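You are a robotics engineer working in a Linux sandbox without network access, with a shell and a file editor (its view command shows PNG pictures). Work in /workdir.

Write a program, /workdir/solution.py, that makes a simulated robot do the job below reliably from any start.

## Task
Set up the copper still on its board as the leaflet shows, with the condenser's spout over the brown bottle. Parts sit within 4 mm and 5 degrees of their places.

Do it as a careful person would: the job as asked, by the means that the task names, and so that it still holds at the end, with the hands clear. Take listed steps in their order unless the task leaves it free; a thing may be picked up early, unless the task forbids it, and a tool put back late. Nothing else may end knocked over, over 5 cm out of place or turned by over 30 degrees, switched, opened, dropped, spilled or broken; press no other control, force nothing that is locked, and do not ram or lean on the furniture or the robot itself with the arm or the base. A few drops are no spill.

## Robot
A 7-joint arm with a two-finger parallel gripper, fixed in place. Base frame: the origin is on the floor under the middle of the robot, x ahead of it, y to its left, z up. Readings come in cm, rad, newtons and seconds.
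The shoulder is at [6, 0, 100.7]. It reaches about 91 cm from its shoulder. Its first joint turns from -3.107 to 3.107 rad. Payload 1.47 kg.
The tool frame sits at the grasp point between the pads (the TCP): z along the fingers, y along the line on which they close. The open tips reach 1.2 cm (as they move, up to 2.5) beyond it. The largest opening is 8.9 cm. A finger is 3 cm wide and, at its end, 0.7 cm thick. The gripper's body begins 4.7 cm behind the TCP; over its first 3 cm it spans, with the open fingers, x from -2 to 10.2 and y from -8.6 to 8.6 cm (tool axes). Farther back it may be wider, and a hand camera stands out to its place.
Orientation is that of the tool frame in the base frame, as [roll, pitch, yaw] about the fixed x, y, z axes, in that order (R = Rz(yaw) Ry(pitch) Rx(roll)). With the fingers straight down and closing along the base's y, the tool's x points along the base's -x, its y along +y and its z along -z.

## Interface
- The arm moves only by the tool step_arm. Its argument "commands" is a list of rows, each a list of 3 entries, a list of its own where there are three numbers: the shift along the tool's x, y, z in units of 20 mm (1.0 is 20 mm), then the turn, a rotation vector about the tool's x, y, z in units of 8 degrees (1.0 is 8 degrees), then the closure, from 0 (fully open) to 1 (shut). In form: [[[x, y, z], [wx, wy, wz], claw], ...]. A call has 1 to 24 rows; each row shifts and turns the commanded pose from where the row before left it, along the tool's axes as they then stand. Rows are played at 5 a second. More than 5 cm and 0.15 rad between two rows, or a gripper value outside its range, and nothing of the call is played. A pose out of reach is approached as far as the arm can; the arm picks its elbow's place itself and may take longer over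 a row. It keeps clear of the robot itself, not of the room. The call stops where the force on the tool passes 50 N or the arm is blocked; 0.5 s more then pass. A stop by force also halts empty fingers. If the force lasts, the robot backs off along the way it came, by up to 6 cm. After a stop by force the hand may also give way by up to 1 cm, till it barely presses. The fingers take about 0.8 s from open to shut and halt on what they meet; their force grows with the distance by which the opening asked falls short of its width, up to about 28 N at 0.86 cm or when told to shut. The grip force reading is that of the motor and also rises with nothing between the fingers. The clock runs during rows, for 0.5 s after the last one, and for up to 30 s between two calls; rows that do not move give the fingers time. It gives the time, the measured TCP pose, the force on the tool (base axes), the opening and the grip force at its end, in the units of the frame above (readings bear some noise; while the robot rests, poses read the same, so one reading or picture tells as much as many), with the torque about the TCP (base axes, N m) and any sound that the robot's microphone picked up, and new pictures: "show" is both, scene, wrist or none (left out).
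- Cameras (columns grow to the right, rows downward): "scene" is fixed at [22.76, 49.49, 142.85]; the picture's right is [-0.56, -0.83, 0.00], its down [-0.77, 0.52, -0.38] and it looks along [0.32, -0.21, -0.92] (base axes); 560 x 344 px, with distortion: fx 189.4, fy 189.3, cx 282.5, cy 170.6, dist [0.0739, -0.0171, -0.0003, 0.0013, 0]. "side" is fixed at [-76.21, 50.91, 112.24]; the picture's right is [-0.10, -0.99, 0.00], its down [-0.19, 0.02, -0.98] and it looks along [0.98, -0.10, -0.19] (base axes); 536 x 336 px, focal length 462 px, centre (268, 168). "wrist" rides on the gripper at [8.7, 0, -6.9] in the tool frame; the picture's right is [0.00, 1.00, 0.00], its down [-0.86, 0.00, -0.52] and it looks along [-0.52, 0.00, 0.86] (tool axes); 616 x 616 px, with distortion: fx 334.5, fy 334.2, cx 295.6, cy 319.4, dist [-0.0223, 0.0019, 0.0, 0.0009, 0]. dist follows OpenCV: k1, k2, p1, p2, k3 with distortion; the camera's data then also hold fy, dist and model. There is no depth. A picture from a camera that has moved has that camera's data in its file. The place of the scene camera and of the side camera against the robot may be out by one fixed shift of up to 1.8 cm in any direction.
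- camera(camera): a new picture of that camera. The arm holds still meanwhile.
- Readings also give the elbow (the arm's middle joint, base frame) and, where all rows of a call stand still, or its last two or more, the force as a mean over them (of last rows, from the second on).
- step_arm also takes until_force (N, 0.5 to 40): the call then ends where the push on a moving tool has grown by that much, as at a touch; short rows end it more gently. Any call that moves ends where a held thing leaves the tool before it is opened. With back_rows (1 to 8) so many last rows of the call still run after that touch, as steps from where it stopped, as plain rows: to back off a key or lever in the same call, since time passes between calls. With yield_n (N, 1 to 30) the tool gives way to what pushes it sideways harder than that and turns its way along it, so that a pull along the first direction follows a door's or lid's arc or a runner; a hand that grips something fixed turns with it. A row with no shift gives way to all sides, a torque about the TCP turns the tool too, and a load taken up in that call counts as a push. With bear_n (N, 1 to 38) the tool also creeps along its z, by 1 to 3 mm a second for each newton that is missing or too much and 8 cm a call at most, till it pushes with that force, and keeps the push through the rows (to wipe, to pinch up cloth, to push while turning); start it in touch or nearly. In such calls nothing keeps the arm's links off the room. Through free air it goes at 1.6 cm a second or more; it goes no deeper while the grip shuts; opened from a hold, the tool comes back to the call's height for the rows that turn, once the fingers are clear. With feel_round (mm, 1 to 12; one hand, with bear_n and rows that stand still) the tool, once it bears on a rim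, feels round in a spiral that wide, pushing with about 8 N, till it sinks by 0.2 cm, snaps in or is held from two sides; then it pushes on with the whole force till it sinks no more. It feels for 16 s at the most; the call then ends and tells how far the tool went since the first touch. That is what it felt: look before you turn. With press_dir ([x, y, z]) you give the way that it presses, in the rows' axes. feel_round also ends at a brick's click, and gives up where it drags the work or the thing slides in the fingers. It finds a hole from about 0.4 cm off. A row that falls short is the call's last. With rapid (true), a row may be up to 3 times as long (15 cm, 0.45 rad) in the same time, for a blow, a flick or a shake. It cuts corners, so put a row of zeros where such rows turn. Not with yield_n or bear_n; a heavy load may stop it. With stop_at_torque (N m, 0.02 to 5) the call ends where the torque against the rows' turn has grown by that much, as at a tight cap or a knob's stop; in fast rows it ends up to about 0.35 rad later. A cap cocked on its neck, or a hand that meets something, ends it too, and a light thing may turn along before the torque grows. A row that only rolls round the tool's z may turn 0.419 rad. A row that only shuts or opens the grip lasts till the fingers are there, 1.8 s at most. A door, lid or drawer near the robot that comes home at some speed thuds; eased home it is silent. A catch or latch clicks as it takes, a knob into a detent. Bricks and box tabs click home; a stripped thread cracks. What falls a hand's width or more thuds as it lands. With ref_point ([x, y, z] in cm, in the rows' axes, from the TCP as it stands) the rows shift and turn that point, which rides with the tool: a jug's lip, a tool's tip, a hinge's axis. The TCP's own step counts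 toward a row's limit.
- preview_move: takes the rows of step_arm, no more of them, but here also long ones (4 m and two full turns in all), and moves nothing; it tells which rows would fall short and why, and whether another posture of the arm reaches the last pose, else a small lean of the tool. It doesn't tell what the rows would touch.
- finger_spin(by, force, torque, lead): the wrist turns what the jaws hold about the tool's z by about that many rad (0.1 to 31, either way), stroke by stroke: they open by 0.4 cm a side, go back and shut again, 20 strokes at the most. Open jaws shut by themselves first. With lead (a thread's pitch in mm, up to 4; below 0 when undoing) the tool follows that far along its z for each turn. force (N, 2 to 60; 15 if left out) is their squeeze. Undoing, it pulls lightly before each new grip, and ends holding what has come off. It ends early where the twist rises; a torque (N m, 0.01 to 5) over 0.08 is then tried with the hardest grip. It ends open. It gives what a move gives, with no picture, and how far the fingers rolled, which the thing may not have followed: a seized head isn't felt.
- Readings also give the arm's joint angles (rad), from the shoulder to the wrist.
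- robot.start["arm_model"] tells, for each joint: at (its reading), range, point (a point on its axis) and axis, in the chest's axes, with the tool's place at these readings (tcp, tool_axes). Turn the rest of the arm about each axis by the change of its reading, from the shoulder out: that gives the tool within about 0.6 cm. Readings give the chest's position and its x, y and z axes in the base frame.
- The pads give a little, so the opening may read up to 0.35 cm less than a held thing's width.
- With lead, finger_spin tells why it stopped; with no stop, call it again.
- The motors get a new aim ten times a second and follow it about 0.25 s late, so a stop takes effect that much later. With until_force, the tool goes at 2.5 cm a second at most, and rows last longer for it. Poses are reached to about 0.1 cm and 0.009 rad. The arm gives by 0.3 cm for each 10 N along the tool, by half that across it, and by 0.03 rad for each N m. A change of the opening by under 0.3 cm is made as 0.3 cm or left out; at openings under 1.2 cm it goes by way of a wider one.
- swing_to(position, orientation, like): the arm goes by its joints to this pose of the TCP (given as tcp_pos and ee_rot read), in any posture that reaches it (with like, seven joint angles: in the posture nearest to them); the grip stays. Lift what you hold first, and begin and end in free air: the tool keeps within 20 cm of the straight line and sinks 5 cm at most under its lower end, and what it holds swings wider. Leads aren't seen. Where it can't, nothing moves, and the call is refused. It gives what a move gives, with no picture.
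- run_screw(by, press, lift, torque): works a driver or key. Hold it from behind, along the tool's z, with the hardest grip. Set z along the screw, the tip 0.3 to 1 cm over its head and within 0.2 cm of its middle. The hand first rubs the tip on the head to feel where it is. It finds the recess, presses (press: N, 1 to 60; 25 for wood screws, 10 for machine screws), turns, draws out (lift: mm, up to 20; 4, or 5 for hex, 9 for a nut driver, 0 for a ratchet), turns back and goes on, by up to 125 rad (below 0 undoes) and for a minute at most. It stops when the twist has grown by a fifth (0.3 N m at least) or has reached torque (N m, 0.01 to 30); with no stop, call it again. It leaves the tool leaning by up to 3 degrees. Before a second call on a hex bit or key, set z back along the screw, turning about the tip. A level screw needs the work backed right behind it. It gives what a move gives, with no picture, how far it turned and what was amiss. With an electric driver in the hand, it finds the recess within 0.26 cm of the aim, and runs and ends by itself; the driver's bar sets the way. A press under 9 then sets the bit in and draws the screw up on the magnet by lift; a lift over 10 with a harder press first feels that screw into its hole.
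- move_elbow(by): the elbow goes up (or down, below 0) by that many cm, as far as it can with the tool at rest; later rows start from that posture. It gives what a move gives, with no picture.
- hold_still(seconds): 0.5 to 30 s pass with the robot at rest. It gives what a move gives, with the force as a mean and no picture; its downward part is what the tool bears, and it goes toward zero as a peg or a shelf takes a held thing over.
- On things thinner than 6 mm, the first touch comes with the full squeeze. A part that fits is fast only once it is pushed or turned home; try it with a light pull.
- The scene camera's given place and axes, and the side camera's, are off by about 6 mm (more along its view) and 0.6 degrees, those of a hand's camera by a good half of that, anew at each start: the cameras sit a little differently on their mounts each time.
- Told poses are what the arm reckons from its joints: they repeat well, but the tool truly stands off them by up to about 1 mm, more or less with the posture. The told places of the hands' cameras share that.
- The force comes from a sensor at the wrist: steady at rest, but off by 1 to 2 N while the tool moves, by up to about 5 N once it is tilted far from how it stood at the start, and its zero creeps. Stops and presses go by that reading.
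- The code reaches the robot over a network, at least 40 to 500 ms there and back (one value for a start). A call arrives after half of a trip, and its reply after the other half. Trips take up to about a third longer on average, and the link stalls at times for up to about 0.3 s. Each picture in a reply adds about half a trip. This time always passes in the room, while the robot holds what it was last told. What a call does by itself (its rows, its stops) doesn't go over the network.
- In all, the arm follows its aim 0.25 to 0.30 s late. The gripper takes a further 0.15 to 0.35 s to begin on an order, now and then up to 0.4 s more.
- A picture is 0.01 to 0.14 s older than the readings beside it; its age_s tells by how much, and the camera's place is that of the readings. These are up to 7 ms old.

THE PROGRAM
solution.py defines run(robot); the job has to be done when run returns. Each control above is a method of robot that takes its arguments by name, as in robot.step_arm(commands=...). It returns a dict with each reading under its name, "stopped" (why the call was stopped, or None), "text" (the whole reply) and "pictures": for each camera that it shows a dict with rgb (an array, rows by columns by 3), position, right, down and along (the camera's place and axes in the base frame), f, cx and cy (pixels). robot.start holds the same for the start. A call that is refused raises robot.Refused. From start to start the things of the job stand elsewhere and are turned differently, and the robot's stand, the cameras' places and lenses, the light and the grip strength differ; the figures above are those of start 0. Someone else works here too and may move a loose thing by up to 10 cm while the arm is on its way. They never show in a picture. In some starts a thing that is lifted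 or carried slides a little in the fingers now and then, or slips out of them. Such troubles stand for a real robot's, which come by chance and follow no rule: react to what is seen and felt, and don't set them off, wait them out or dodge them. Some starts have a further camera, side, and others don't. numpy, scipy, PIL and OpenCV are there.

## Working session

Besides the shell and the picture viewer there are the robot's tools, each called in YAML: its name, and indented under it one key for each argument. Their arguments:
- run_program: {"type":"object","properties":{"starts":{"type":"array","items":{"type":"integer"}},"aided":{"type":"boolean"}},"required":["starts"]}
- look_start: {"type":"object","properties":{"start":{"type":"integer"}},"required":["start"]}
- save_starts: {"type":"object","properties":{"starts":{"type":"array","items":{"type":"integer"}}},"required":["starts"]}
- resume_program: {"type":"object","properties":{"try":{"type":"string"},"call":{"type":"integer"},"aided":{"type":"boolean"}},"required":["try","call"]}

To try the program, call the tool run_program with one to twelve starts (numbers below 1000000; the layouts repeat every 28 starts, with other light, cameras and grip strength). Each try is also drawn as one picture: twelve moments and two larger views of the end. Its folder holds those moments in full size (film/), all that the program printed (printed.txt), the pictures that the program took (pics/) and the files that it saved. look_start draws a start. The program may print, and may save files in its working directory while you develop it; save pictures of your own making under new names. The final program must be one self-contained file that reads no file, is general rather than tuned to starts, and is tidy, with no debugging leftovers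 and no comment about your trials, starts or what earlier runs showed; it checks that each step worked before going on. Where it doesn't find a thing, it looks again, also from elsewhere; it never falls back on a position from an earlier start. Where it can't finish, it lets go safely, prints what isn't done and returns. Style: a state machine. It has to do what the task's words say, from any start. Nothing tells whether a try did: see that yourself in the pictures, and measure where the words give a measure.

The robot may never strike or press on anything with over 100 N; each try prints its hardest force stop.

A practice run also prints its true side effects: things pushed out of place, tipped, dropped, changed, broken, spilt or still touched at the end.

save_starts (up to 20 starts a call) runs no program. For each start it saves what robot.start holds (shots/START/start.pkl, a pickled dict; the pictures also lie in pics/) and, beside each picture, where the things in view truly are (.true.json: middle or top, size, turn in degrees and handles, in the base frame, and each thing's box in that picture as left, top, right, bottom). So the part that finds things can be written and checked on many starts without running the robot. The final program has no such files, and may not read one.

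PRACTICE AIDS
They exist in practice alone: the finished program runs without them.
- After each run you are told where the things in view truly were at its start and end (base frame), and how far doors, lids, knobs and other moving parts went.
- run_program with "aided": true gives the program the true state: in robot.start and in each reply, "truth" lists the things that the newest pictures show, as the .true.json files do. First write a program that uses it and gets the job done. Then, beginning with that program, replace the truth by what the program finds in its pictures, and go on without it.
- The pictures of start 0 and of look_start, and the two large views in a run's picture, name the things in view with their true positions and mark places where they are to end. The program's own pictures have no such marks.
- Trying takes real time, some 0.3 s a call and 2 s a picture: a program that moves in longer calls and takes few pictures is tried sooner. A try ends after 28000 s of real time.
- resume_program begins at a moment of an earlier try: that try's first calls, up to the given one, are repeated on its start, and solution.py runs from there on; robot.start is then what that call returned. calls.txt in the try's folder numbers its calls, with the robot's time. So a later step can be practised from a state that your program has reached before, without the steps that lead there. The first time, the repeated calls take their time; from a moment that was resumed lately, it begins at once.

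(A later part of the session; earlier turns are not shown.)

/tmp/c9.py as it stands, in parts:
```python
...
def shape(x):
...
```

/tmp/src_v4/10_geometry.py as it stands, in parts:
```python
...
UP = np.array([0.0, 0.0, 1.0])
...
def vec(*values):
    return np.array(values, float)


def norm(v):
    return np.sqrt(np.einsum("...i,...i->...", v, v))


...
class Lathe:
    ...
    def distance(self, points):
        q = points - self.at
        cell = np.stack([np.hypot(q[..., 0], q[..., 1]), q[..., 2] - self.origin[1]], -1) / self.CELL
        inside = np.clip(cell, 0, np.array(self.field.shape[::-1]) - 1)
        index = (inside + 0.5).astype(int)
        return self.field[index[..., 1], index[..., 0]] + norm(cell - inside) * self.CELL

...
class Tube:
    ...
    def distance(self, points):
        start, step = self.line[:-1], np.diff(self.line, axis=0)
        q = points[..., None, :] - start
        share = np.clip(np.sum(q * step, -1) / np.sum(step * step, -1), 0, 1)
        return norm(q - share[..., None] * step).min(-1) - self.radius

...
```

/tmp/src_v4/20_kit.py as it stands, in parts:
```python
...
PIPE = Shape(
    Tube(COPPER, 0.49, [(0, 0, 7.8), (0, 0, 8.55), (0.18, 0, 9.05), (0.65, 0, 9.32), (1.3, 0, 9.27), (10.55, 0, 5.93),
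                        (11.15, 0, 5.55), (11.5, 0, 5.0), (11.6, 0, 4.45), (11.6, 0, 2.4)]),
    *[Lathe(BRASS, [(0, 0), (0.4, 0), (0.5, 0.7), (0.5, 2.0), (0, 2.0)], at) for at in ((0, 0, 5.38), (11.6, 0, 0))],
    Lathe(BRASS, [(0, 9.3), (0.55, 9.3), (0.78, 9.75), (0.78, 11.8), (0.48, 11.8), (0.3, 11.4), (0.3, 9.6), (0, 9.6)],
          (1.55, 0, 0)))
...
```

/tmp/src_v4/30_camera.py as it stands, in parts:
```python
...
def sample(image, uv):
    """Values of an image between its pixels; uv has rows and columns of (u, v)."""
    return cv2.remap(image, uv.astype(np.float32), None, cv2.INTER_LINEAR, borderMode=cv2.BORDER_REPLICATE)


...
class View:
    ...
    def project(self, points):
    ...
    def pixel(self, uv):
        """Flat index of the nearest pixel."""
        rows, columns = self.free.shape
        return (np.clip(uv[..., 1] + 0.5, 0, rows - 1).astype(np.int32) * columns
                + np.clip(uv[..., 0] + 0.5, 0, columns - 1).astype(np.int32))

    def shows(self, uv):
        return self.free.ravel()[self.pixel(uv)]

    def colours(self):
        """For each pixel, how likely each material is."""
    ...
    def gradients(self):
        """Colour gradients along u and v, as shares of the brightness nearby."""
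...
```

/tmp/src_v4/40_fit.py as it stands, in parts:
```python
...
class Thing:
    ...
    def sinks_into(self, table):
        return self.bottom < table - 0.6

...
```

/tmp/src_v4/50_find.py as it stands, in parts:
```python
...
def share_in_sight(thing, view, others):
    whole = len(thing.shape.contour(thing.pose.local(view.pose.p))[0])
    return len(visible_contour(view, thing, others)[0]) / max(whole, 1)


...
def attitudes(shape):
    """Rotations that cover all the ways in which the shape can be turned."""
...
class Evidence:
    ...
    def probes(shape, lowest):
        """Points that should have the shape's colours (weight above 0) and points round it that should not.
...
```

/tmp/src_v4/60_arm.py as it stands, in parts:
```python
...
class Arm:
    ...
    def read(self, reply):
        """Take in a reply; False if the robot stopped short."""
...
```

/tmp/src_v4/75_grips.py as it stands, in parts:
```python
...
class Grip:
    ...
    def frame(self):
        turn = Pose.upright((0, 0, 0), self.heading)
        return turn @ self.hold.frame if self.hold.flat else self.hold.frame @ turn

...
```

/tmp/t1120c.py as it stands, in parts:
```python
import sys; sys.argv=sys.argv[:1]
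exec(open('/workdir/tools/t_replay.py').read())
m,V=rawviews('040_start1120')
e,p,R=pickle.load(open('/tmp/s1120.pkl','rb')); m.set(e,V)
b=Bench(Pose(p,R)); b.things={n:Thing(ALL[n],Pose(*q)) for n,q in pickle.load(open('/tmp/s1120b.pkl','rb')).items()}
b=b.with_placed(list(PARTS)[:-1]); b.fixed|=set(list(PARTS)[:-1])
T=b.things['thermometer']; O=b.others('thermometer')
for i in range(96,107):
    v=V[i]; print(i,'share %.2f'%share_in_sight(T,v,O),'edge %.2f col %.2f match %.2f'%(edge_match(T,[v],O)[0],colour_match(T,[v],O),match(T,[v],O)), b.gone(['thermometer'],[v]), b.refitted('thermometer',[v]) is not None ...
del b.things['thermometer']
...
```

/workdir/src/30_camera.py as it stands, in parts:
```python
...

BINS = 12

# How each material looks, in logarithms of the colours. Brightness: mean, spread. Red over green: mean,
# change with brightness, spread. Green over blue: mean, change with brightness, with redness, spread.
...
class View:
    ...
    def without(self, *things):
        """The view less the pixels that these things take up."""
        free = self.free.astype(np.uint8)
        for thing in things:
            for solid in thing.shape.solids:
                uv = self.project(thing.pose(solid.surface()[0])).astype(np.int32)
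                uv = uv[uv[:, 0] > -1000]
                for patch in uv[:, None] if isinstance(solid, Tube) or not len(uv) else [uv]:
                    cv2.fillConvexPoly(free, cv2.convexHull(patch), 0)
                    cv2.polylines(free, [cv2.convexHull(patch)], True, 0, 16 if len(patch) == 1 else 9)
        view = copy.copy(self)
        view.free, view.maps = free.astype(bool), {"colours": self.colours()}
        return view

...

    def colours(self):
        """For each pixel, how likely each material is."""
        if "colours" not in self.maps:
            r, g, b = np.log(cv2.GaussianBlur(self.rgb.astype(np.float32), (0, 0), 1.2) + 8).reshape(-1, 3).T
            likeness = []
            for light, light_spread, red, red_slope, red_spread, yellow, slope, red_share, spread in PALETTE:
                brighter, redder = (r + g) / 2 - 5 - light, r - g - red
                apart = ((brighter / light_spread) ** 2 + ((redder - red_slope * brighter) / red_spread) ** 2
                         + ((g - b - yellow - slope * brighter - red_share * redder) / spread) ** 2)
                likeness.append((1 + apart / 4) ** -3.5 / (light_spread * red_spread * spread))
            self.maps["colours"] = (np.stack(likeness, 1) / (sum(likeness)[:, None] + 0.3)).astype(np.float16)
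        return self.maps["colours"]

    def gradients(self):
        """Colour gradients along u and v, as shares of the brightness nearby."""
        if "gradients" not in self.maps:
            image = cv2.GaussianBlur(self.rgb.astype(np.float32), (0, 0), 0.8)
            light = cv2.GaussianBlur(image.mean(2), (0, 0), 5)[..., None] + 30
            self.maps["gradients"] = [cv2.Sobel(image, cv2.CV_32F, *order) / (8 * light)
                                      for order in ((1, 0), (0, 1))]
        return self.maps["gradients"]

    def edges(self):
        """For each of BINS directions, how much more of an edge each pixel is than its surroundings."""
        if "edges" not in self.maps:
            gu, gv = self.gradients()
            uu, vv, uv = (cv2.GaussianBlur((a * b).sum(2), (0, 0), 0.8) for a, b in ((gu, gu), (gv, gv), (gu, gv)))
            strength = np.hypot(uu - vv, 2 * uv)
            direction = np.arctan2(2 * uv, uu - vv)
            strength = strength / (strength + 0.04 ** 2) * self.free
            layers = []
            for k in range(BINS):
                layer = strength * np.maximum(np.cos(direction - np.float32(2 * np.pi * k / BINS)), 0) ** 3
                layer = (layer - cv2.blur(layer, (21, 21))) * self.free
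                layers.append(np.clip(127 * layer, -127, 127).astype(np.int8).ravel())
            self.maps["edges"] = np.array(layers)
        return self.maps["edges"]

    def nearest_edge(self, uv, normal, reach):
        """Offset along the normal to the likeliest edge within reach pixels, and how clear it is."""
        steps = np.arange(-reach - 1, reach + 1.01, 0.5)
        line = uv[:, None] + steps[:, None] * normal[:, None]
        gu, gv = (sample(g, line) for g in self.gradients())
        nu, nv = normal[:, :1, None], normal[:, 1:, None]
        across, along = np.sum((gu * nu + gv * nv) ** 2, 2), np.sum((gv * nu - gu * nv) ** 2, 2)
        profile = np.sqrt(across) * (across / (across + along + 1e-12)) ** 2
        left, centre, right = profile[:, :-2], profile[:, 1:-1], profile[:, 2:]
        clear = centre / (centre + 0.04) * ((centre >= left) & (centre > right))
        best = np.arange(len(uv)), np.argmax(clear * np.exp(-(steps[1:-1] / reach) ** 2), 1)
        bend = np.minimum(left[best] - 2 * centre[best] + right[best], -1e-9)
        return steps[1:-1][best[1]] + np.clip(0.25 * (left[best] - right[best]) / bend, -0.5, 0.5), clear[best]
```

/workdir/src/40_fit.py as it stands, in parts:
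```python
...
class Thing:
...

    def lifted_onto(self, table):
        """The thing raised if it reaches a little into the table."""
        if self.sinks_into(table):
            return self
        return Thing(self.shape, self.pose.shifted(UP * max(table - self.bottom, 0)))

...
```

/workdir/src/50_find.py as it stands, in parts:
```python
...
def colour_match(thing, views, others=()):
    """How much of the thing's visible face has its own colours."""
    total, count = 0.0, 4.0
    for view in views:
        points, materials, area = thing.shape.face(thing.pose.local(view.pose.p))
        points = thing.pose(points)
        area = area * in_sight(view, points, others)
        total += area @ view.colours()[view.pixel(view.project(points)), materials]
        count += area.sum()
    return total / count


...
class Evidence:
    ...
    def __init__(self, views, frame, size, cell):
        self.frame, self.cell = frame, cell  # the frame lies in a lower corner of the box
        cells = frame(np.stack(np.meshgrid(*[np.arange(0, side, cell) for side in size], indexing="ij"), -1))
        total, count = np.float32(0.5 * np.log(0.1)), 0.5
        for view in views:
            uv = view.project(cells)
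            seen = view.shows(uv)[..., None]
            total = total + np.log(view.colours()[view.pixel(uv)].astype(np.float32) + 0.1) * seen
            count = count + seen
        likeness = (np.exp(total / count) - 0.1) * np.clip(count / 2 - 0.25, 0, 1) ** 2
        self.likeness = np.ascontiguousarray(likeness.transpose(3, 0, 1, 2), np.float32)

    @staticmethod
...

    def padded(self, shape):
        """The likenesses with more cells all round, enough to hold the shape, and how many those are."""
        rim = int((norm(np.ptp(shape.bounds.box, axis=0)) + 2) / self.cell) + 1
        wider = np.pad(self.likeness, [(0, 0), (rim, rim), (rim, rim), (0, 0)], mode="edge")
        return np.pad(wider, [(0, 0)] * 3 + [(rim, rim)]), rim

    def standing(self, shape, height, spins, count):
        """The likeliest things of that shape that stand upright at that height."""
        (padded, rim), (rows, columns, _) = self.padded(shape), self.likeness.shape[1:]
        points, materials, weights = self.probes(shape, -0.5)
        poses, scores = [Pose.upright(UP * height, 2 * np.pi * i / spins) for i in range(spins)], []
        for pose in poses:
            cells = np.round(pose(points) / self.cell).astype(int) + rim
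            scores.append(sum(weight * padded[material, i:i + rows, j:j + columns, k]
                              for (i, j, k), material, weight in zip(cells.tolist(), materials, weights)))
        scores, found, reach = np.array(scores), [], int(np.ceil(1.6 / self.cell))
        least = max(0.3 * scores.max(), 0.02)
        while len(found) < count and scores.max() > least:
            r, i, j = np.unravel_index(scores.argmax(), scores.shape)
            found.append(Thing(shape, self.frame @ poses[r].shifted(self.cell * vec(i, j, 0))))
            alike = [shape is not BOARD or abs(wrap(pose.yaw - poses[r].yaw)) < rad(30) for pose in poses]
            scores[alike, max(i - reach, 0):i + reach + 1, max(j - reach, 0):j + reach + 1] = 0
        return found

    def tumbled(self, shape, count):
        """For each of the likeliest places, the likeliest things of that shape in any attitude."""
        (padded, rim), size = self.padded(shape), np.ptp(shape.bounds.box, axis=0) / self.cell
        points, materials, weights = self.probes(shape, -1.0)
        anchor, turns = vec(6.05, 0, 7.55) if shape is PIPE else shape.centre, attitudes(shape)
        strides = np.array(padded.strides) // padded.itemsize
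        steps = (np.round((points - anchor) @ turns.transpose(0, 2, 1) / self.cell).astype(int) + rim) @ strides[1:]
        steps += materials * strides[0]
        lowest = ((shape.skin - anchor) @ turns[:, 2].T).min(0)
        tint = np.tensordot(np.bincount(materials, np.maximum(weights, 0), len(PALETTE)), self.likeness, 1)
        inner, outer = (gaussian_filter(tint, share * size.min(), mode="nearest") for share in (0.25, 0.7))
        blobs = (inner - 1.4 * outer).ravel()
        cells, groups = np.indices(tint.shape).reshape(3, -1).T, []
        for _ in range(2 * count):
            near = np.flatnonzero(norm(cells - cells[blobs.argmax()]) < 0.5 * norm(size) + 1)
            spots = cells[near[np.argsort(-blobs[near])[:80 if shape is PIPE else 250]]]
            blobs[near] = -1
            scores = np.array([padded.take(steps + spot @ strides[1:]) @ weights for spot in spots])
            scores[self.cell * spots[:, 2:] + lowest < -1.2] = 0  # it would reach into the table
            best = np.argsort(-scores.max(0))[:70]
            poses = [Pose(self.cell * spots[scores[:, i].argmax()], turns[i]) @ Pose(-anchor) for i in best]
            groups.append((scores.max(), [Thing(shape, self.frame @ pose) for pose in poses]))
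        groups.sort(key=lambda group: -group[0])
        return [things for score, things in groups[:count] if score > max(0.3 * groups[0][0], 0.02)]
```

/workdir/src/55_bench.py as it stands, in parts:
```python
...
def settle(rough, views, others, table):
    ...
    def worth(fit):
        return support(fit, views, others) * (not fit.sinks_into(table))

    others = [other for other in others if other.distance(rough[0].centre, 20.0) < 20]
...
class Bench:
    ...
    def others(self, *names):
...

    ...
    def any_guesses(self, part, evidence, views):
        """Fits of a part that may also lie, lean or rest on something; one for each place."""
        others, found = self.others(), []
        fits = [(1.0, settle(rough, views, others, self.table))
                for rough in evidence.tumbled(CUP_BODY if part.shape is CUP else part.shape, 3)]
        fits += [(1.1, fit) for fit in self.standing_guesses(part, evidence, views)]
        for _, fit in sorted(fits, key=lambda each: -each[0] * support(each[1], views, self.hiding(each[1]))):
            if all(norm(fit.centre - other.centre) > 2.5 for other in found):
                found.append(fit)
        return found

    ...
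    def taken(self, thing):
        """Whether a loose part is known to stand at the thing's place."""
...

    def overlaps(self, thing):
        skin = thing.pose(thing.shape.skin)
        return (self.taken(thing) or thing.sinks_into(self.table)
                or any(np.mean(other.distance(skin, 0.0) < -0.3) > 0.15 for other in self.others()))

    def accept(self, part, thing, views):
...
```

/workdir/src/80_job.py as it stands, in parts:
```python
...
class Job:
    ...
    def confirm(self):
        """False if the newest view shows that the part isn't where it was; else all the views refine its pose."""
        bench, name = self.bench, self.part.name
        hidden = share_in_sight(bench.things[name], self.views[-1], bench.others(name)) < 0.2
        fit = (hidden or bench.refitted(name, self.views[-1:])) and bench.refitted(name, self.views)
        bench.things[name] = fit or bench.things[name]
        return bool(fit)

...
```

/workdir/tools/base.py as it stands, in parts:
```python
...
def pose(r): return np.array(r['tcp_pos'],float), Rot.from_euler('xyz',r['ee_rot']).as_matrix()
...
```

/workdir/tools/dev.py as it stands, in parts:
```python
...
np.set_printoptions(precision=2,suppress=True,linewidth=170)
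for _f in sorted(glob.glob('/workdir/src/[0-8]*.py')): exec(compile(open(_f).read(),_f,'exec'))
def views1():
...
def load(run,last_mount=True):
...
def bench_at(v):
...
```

View /workdir/view/a.jpg

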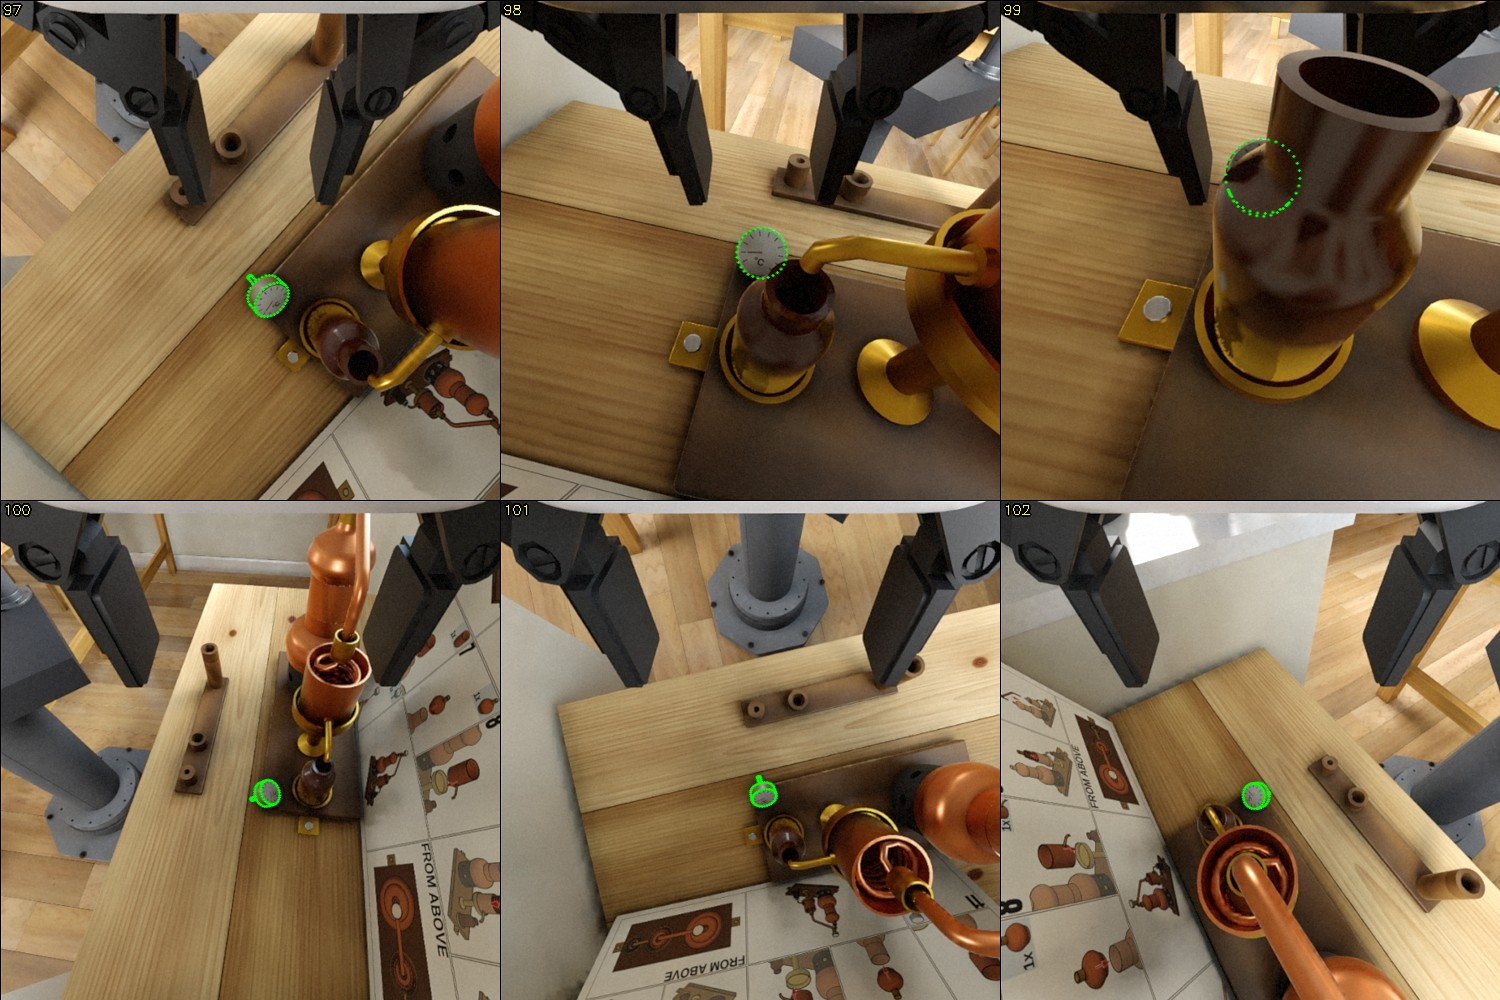

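```bash
cd /workdir; cat tools/ed.py; python - <<'EOF'
def sub(f,a,b):
    p='/workdir/src/'+f+'.py'; s=open(p).read(); assert s.count(a)==1,(f,a,s.count(a)); open(p,'w').write(s.replace(a,b))
# smaller maps
sub('30_camera','''BINS = 12
''','''BINS = 12
GRADIENT_UNIT = 1 / 8192  # maps are kept in whole numbers, to save memory
''')
sub('30_camera','''        view.free, view.maps = free.astype(bool), {"colours": self.colours()}''','''        view.free, view.maps = free.astype(bool), {"colours": self.colour_map()}''')
sub('30_camera','''    def colours(self):
        """For each pixel, how likely each material is."""
        if "colours" not in self.maps:''','''    def colours(self, uv):
        """How likely each material is at these points of the picture."""
        return self.colour_map()[self.pixel(uv)] / np.float32(255)

    def colour_map(self):
        if "colours" not in self.maps:''')
sub('30_camera','''            self.maps["colours"] = (np.stack(likeness, 1) / (sum(likeness)[:, None] + 0.3)).astype(np.float16)''','''            scale = 255 / (sum(likeness) + 0.3)
            self.maps["colours"] = np.stack([(each * scale + 0.5).astype(np.uint8) for each in likeness], 1)''')
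sub('30_camera','''            light = cv2.GaussianBlur(image.mean(2), (0, 0), 5)[..., None] + 30
            self.maps["gradients"] = [cv2.Sobel(image, cv2.CV_32F, *order) / (8 * light)
                                      for order in ((1, 0), (0, 1))]''','''            step = 8 * GRADIENT_UNIT * (cv2.GaussianBlur(image.mean(2), (0, 0), 5)[..., None] + 30)
            self.maps["gradients"] = [np.rint(cv2.Sobel(image, cv2.CV_32F, *order) / step).astype(np.int16)
                                      for order in ((1, 0), (0, 1))]''')
sub('30_camera','''            gu, gv = self.gradients()
''','''            gu, gv = (g * np.float32(GRADIENT_UNIT) for g in self.gradients())
''')
sub('30_camera','''(sample(g, line) for g in self.gradients())''','''(sample(g, line) * GRADIENT_UNIT for g in self.gradients())''')
sub('50_find','''        total += area @ view.colours()[view.pixel(view.project(points)), materials]''','''        total += area @ view.colours(view.project(points))[np.arange(len(points)), materials]''')
sub('50_find','''        cells = frame(np.stack(np.meshgrid(*[np.arange(0, side, cell) for side in size], indexing="ij"), -1))
        total, count = np.float32(0.5 * np.log(0.1)), 0.5
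        for view in views:
            uv = view.project(cells)
            seen = view.shows(uv)[..., None]
            total = total + np.log(view.colours()[view.pixel(uv)].astype(np.float32) + 0.1) * seen
            count = count + seen
        likeness = (np.exp(total / count) - 0.1) * np.clip(count / 2 - 0.25, 0, 1) ** 2
        self.likeness = np.ascontiguousarray(likeness.transpose(3, 0, 1, 2), np.float32)
''','''        x, y, heights = (np.arange(0, side, cell) for side in size)
        floor = frame(np.stack(np.meshgrid(x, y, 0, indexing="ij"), -1)[:, :, 0])
        self.likeness = np.stack([self.layer(views, floor + UP * height) for height in heights], -1)

    @staticmethod
    def layer(views, cells):
        total, count = 0.5 * np.log(0.1), 0.5
        for view in views:
            uv = view.project(cells)
            seen = view.shows(uv)[..., None]
            total, count = total + np.log(view.colours(uv) + 0.1) * seen, count + seen
        likeness = (np.exp(total / count) - 0.1) * np.clip(count / 2 - 0.25, 0, 1) ** 2
        return np.ascontiguousarray(likeness.transpose(2, 0, 1), np.float32)
''')
sub('50_find','''    def padded(self, shape):
        """The likenesses with more cells all round, enough to hold the shape, and how many those are."""
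        rim = int((norm(np.ptp(shape.bounds.box, axis=0)) + 2) / self.cell) + 1
        wider = np.pad(self.likeness, [(0, 0), (rim, rim), (rim, rim), (0, 0)], mode="edge")
        return np.pad(wider, [(0, 0)] * 3 + [(rim, rim)]), rim
''','''    def rim(self, points):
        """How many cells the points reach from their origin."""
        return int(norm(points).max() / self.cell) + 2

    def widened(self, rim):
        return np.pad(self.likeness, [(0, 0), (rim, rim), (rim, rim), (0, 0)], mode="edge")
''')
sub('50_find','''        (padded, rim), (rows, columns, _) = self.padded(shape), self.likeness.shape[1:]
        points, materials, weights = self.probes(shape, -0.5)
''','''        (points, materials, weights), (rows, columns, layers) = self.probes(shape, -0.5), self.likeness.shape[1:]
        rim = self.rim(points)
        wide = self.widened(rim)
''')
sub('50_find','''            cells = np.round(pose(points) / self.cell).astype(int) + rim
            scores.append(sum(weight * padded[material, i:i + rows, j:j + columns, k]
                              for (i, j, k), material, weight in zip(cells.tolist(), materials, weights)))''','''            cells = (np.round(pose(points) / self.cell).astype(int) + [rim, rim, 0]).tolist()
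            scores.append(sum(weight * wide[material, i:i + rows, j:j + columns, k]
                              for (i, j, k), material, weight in zip(cells, materials, weights) if 0 <= k < layers))''')
sub('50_find','''        (padded, rim), size = self.padded(shape), np.ptp(shape.bounds.box, axis=0) / self.cell
        points, materials, weights = self.probes(shape, -1.0)
        anchor, turns = vec(6.05, 0, 7.55) if shape is PIPE else shape.centre, attitudes(shape)
''','''        (points, materials, weights), size = self.probes(shape, -1.0), np.ptp(shape.bounds.box, axis=0) / self.cell
        anchor, turns = vec(6.05, 0, 7.55) if shape is PIPE else shape.centre, attitudes(shape)
        rim = self.rim(points - anchor)
        padded = np.pad(self.widened(rim), [(0, 0)] * 3 + [(rim, rim)])
''')
EOF
grep -n "colours()" src/*.py; python tools/t_replay.py 040_start1123; cat tools/t_fallen.py | head -60; cat tools/t_near.py | head -50
```

```text
def sub(f,a,b):
    s=open(f).read(); assert s.count(a)==1,(f,a,s.count(a)); open(f,'w').write(s.replace(a,b))
def between(f,a,b,new):
    s=open(f).read(); i=s.index(a); j=s.index(b,i) if b else len(s); open(f,'w').write(s[:i]+new+s[j:])
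load           0.0 s  peak 130 MB now 130 MB virt peak 517
cal3           0.5 s  peak 215 MB now 189 MB virt peak 666
board          3.9 s  peak 226 MB now 226 MB virt peak 702
72.87413000392456 [53.56  4.55 72.88] 0.04516506647342251
cal10          5.7 s  peak 264 MB now 223 MB virt peak 740
fixtures      16.3 s  peak 311 MB now 311 MB virt peak 787
[53.38  4.67 72.91] 0.1024067203410465
search        24.0 s  peak 324 MB now 324 MB virt peak 800
plank [53.38  4.67 73.71] 0
big ring [53.37 12.02 74.9 ] 0
stand [53.39  0.49 79.06] 0
small ring [53.4  -6.2  74.94] 0
leaflet [65.93 -8.02 87.32] 18
foot [67.45 -8.03 73.11] 0
sieve [45.41 23.44 74.7 ] 0
stove [49.6  33.73 75.71] 0
pot [36.24 34.77 76.81] 0
burner [37.49 16.59 75.04] 0
head [61.55 31.81 76.52] 0
column [65.16 19.08 75.51] 0
pipe [37.83  4.93 79.61] 0
rack [37.83  2.38 76.81] 0
coil [ 53.32 -18.42  77.41] 0
bottle [ 38.08 -28.46  76.51] 0
cup [41.37 -8.71 76.21] 0
thermometer [56.94 -9.98 74.48] 90
[]
"""python tools/t_fallen.py PARTS N : how often a chain of handlings exists for a randomly fallen part"""
exec(open('/workdir/tools/dev.py').read())
from multiprocessing import Pool
from scipy.optimize import minimize
COM={'thermometer':vec(0,0,3.0),'bottle':vec(0,0,3.0),'coil':vec(0,0,3.3)}
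def rest(name,rng):
    sh=PARTS[name].shape; P=np.vstack([sh.skin]+[s.rim[0]+s.at for s in sh.solids if isinstance(s,Lathe)]); c=COM.get(name,sh.skin.mean(0)); Q=P-c
    for _ in range(30):
        u=unit(rng.normal(size=3))
        for k in range(600):
            h=Q@u; w=np.exp((h-h.max())/0.02); g=w@Q/w.sum(); g-=u*(g@u); u=unit(u-g*0.006)
        R=rotation(UP*rng.uniform(0,7))@turn_onto(u,-UP); pose=Pose(R=R)
        if pose.lean>FALLEN or _==29: return pose.shifted(-pose(c)*[1,1,0]-UP*pose(P)[:,2].min())
def resettle(name,pose):
    sh=PARTS[name].shape; P=np.vstack([sh.skin]+[s.rim[0]+s.at for s in sh.solids if isinstance(s,Lathe)]); c=COM.get(name,sh.skin.mean(0)); Q=P-c; u=u0=-pose.R[2]
    for k in range(600):
        h=Q@u; w=np.exp((h-h.max())/0.02); g=w@Q/w.sum(); g-=u*(g@u); u=unit(u-g*0.006)
    R=pose.R@turn_onto(u,u0); return grounded(sh,R).shifted(pose(sh.centre)*[1,1,0]+UP*pose(P)[:,2].min())
def scene(s,name):
    T=true_things(s); b=Bench(T['board'].pose); t=truth(s); b.cluttered=False
    b.set_leaflet(b.frame@Pose((7,-11.5,-0.1),rotation(vec(0,rad(18.3),0))))
    for n in PARTS: b.things[n]=T[TRUE[n]]
    b.things['rack']=T['rack']; b2=b.at_turn_of(name); b2.fixed=set(FITTINGS)|set(list(PARTS)[:list(PARTS).index(name)])
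    job=Job.__new__(Job); job.kin=Kinematics(pickle.load(open(f'/workdir/shots/{s}/start.pkl','rb'))); job.bench=b2; job.tries=Counter(); job.misses=[]; job.vetted={}; job.problem=None
    return job
def case(name,k):
    rng=np.random.default_rng(k*31+len(name)); s=k%28; job=scene(s,name); b=job.bench; part=PARTS[name]; a=b.things[name].centre; z=b.place(part).p
    while True:
        p=a+(z-a)*rng.uniform(0,0.6)+rng.normal(size=3)*4; p[2]=b.frame.p[2]; pose=rest(name,rng).shifted(p); skin=pose(part.shape.skin); L=b.frame.local(skin)
        if (L[:,:2].min(0)>[-23,-36]).all() and (L[:,:2].max(0)<[21,37]).all() and min(o.distance(skin,1).min() for o in b.others(name))>0.1: break
    b.things[name]=Thing(part.shape,pose); b.shaken.add(name); return job
def chain(a):
    name,k=a; job=case(name,k); COST=[0]; b=job.bench; first=b.things[name]; steps=[]; t=time.time(); job.rescue=lambda:None
    for i in range(5):
        nxt=job.choose()
        if nxt!=job.approach: break
        steps.append('%s%s h%d t%.0f%.0s'%('' if job.part.name==name else job.part.name+' ','place' if not job.parking else 'lay' if job.goal.lean>FALLEN else 'stand',job.part.holds.index(job.grip.hold),np.degrees(job.grip.pinch.tilt),COST[0]))
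        b.things[job.part.name]=Thing(job.part.shape,resettle(job.part.name,job.goal) if job.goal.lean>FALLEN else job.goal); steps[-1]+=' >%.0f'%np.degrees(b.things[job.part.name].pose.lean); job.tries['laid',job.part.name]=int(job.goal.lean>FALLEN)
        if not job.parking: break
    ok=bool(steps) and steps[-1].startswith('place')
    return name,k,ok,'%s %d %s at %s lean %.0f way %.0f %s %.0fs'%(name,k,'ok ' if ok else 'BAD',b.frame.local(first.centre)[:2].round(),np.degrees(first.pose.lean),np.degrees(np.arctan2(*(first.pose.axis@b.frame.R)[1::-1])),steps,time.time()-t)
if __name__=='__main__':
    names=sys.argv[1].split(','); N=int(sys.argv[2]); verbose=len(sys.argv)>3
    R=[]
    with Pool(2) as P:
        for r in P.imap(chain,[(n,k) for n in names for k in range(N)],1):
            R.append(r)
            if verbose or not r[2]: print(r[3],flush=True)
    print({n:sum(r[2] for r in R if r[0]==n) for n in names},'of',N)
"""python tools/t_near.py PARTS N : fallen parts on or near the board: can they be taken, or only once the still is taken down?"""
exec(open('/workdir/tools/t_fallen.py').read().split("if __name__")[0])
def case(name,k):
    rng=np.random.default_rng(k*31+len(name)); s=k%28; job=scene(s,name); b=job.bench; part=PARTS[name]; z=b.place(part).p
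    while True:
        pose0=rest(name,rng)
        for _ in range(30):
            p=z+rng.normal(size=3)*7; p[2]=b.table; on=b.things['plank'].distance(p+UP*.5,1.0)<0; p[2]+=1.6*on
            pose=pose0.shifted(p); skin=pose(part.shape.skin); L=b.frame.local(skin)
            behind=b.things['leaflet'].pose.local(p)[0]>0 and abs(b.things['leaflet'].pose.local(p)[1])<21
            if not behind and (L[:,:2].min(0)>[-23,-36]).all() and (L[:,:2].max(0)<[21,37]).all() and min(o.distance(skin,1).min() for o in b.others(name))>-0.05: break
        else: continue
        break
    b.things[name]=Thing(part.shape,pose); b.shaken.add(name); return job
def one(a):
    name,k=a; job=case(name,k); b=job.bench; t=b.things[name]; r='none'
    if job.make_room(name): r='ok'
    else:
        room=copy.copy(b); room.things=dict(b.things)
        for i,o in enumerate([n for n in PARTS if n in b.fixed][::-1]):
            del room.things[o]
            F=job.finder(room,PARTS[name]); part=PARTS[name]
            if any(F.usable([g for tilt in ([0.0] if h.flat else ALL_TILTS) for g in grips_on(h,tilt,t.fallen and not h.flat)],t.pose) for h in part.holds): r='down%d'%(i+1); break
    return name,k,r,'%s %d %s at %s lean %.0f way %.0f'%(name,k,r,b.frame.local(t.centre).round(),np.degrees(t.pose.lean),np.degrees(np.arctan2(*(t.pose.axis@b.frame.R)[1::-1])))
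if __name__=='__main__':
    names=sys.argv[1].split(','); N=int(sys.argv[2]); R=[]
    with Pool(2) as P:
        for r in P.imap(one,[(n,k) for n in names for k in range(N)],1):
            R.append(r)
            if r[2]!='ok' and len(sys.argv)>3: print(r[3],flush=True)
    for n in names: print(n,dict(Counter(r[2] for r in R if r[0]==n)))
```

```bash
cd /workdir; cat > /tmp/t_share.py <<'EOF'
exec(open('/workdir/tools/dev.py').read())
import collections
S=collections.defaultdict(list)
for d0 in sorted(glob.glob('/workdir/runs/037_start*'))+sorted(glob.glob('/workdir/runs/035_start*')):
    if not os.path.exists(d0+'/data.pkl'): continue
    try: d,m,V=load(d0.split('/')[-1])
    except Exception as e: print(d0,e); continue
    for v in V:
        if v.state in('reach',) and v.part in v.things:
            b=bench_at(v); t=b.things[v.part]; O=b.others(v.part)
            S[v.part].append((share_in_sight(t,v,O),share_in_sight(t,v,[])))
for p,a in S.items():
    a=np.array(a); print(p,len(a),np.percentile(a[:,0],[0,10,50,100]),'unhidden ratio',np.percentile(a[:,0]/a[:,1],[0,10,50]))
EOF
python /tmp/t_share.py
```

```text
burner 19 [0.86 0.88 1.   1.  ] unhidden ratio [0.86 0.88 1.  ]
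bottle 27 [0.92 1.   1.   1.  ] unhidden ratio [0.92 1.   1.  ]
stove 20 [0.62 0.63 0.71 0.79] unhidden ratio [1. 1. 1.]
pot 19 [0.94 0.95 0.95 0.96] unhidden ratio [1. 1. 1.]
sieve 19 [0.71 0.71 0.79 0.94] unhidden ratio [1. 1. 1.]
column 22 [0.95 0.96 0.97 1.  ] unhidden ratio [1. 1. 1.]
head 20 [0.75 0.76 0.81 1.  ] unhidden ratio [1. 1. 1.]
cup 23 [0.8  0.86 0.92 0.95] unhidden ratio [0.94 0.99 1.  ]
coil 21 [0.83 0.85 0.89 0.93] unhidden ratio [1. 1. 1.]
pipe 21 [0.41 0.72 0.74 0.94] unhidden ratio [0.81 0.81 0.82]
thermometer 21 [0.75 0.84 1.   1.  ] unhidden ratio [0.83 1.   1.  ]
```

```bash
cd /workdir; python - <<'EOF'
def sub(f,a,b):
    p='/workdir/src/'+f+'.py'; s=open(p).read(); assert s.count(a)==1,(f,a,s.count(a)); open(p,'w').write(s.replace(a,b))
sub('80_job','self.views[-1], bench.others(name)) < 0.2','self.views[-1], bench.others(name)) < 0.5')
sub('40_fit','''    def lifted_onto(self, table):''','''    def cuts_into(self, others):
        skin = self.pose(self.shape.skin)
        return any(np.mean(other.distance(skin, 0.0) < -0.3) > 0.15 for other in others)

    def lifted_onto(self, table):''')
sub('55_bench','''        skin = thing.pose(thing.shape.skin)
        return (self.taken(thing) or thing.sinks_into(self.table)
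                or any(np.mean(other.distance(skin, 0.0) < -0.3) > 0.15 for other in self.others()))
''','''        return self.taken(thing) or thing.sinks_into(self.table) or thing.cuts_into(self.others())
''')
sub('55_bench','''* (not fit.sinks_into(table))
''','''* (not fit.sinks_into(table) and not fit.cuts_into(others))
''')
sub('55_bench','''            if all(norm(fit.centre - other.centre) > 2.5 for other in found):''','''            if not self.overlaps(fit) and all(norm(fit.centre - other.centre) > 2.5 for other in found):''')
EOF
python /tmp/t1120c.py | tail -18; cat tools/t_lying.py | head -40; cat tools/t_ends.py | head -30
```

```text
105 share 1.00 edge 0.30 col 0.61 match 0.43 [] True [104.92  15.04   0.03] [ 51.36  26.11 100.84]
106 share 1.00 edge 0.28 col 0.65 match 0.43 [] True [45.28 30.13  0.06] [48.09 35.14 99.26]
true 0.5117707470066625 [0.38] 0.6804310932883618 False
   [56.76 31.95 76.32] 0 0.28 e 0.12 c 0.64 False
   [74.52 16.14 76.4 ] 125 0.27 e 0.09 c 0.80 False
   [64.33  6.65 74.72] 0 0.11 e 0.01 c 0.80 False
   [66.15  8.45 74.72] 0 0.15 e 0.03 c 0.79 False
   [70.12 11.47 74.72] 0 0.16 e 0.03 c 0.82 False
   [ 47.67  48.39 102.02] 0 0.00 e 0.00 c 0.00 False
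true 0.4949523727312499 [0.37] 0.663872047427826 False
   [56.69 32.37 74.42] 13 0.59 e 0.47 c 0.75 False
   [56.85 31.74 79.49] 170 0.22 e 0.09 c 0.56 False
   [ 47.69  48.41 102.02] 0 0.00 e 0.00 c 0.00 False
true 0.5173619730799527 [0.38] 0.7058903133469494 False
   [56.43 31.53 74.75] 33 0.56 e 0.41 c 0.75 False
   [56.58 32.55 78.43] 22 0.26 e 0.14 c 0.49 False
   [63.19 33.19 74.72] 0 0.08 e 0.07 c 0.09 False
   [ 47.67  48.39 102.02] 0 0.00 e 0.00 c 0.00 False
"""python tools/t_lying.py SRC : relocated() on recorded approaches to fallen parts"""
import sys
exec(open('/workdir/tools/dev.py').read().replace('/workdir/src',sys.argv[1]))
out={}
for run in sorted(glob.glob('/workdir/runs/03[0-9]_start*')):
    if not os.path.exists(run+'/data.pkl'): continue
    try: d,m,V=load(os.path.basename(run))
    except Exception as e: continue
    seen=Counter()
    for i,(a,c) in enumerate(zip(V,V[1:])):
        if a.state==c.state=='approach' and V[i-1].state!='approach' and a.part in a.things and a.things[a.part].fallen and TRUE[a.part] in c.truth:
            seen[a.part]+=1
            if seen[a.part]>2: continue
            b=bench_at(a); r=b.relocated(a.part,[a,c]); t=c.truth[TRUE[a.part]]
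            if r:
                P=r.pose(r.shape.skin); 
                out[os.path.basename(run),a.n]='%s lean %5.1f true %s dz %.2f top %.2f'%(a.part,np.degrees(r.pose.lean),t.get('tilt'),P[:,2].min()-t['foot_top_z'][0],P[:,2].max()-t['foot_top_z'][1])
pickle.dump(out,open(sys.argv[2],'wb'))
exec(open('/workdir/tools/dev.py').read())
rows={n:[] for n in PARTS}; yaws={n:[] for n in PARTS}; est={n:[] for n in PARTS}; runs=[]
for f in sorted(glob.glob('/workdir/runs/%s_start*/data.pkl'%sys.argv[1])):
    d=pickle.load(open(f,'rb')); T={n:Pose(*q) for n,q in d['things'].items()}
    tr={};first={}
    for v in d['views']:
        for t in v['truth'] or []: tr[t['name']]=t; first.setdefault(t['name'],t)
    p=first['swan neck pipe']; F=Pose.upright(vec(*p['centre'])*[1,1,0],rad(p['yaw']+90))@Pose((15.5,-0.3,0))
    if abs(tr['dial thermometer']['centre'][2]-102.1)>0.3: continue
    runs.append(f.split('/')[-2])
    for n in PARTS:
        t=tr[TRUE[n]]; rows[n].append(F.local(true_pose(t).p)[:2]); yaws[n].append((t['yaw']-np.degrees(F.yaw),t['tilt'])); est[n].append(F.local(T[n].p)[:2])
for n in PARTS:
    a=np.array(rows[n]); print('%-12s'%n,'mean',a.mean(0),'sd',a.std(0),'max dev %.2f'%norm(a-a.mean(0)).max(),'max |x| %.2f'%abs(a[:,0]).max(),'tilt',max(y[1] for y in yaws[n]),'est-true',(np.array(est[n])-a).mean(0))
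for r,c,k,y,e in zip(runs,rows['coil'],rows['cup'],yaws['coil'],est['coil']): print(r,c,c-k,y,e)
print([round(y[0]+90) for y in yaws['cup']],[round(y[0]+90) for y in yaws['pipe']])
```

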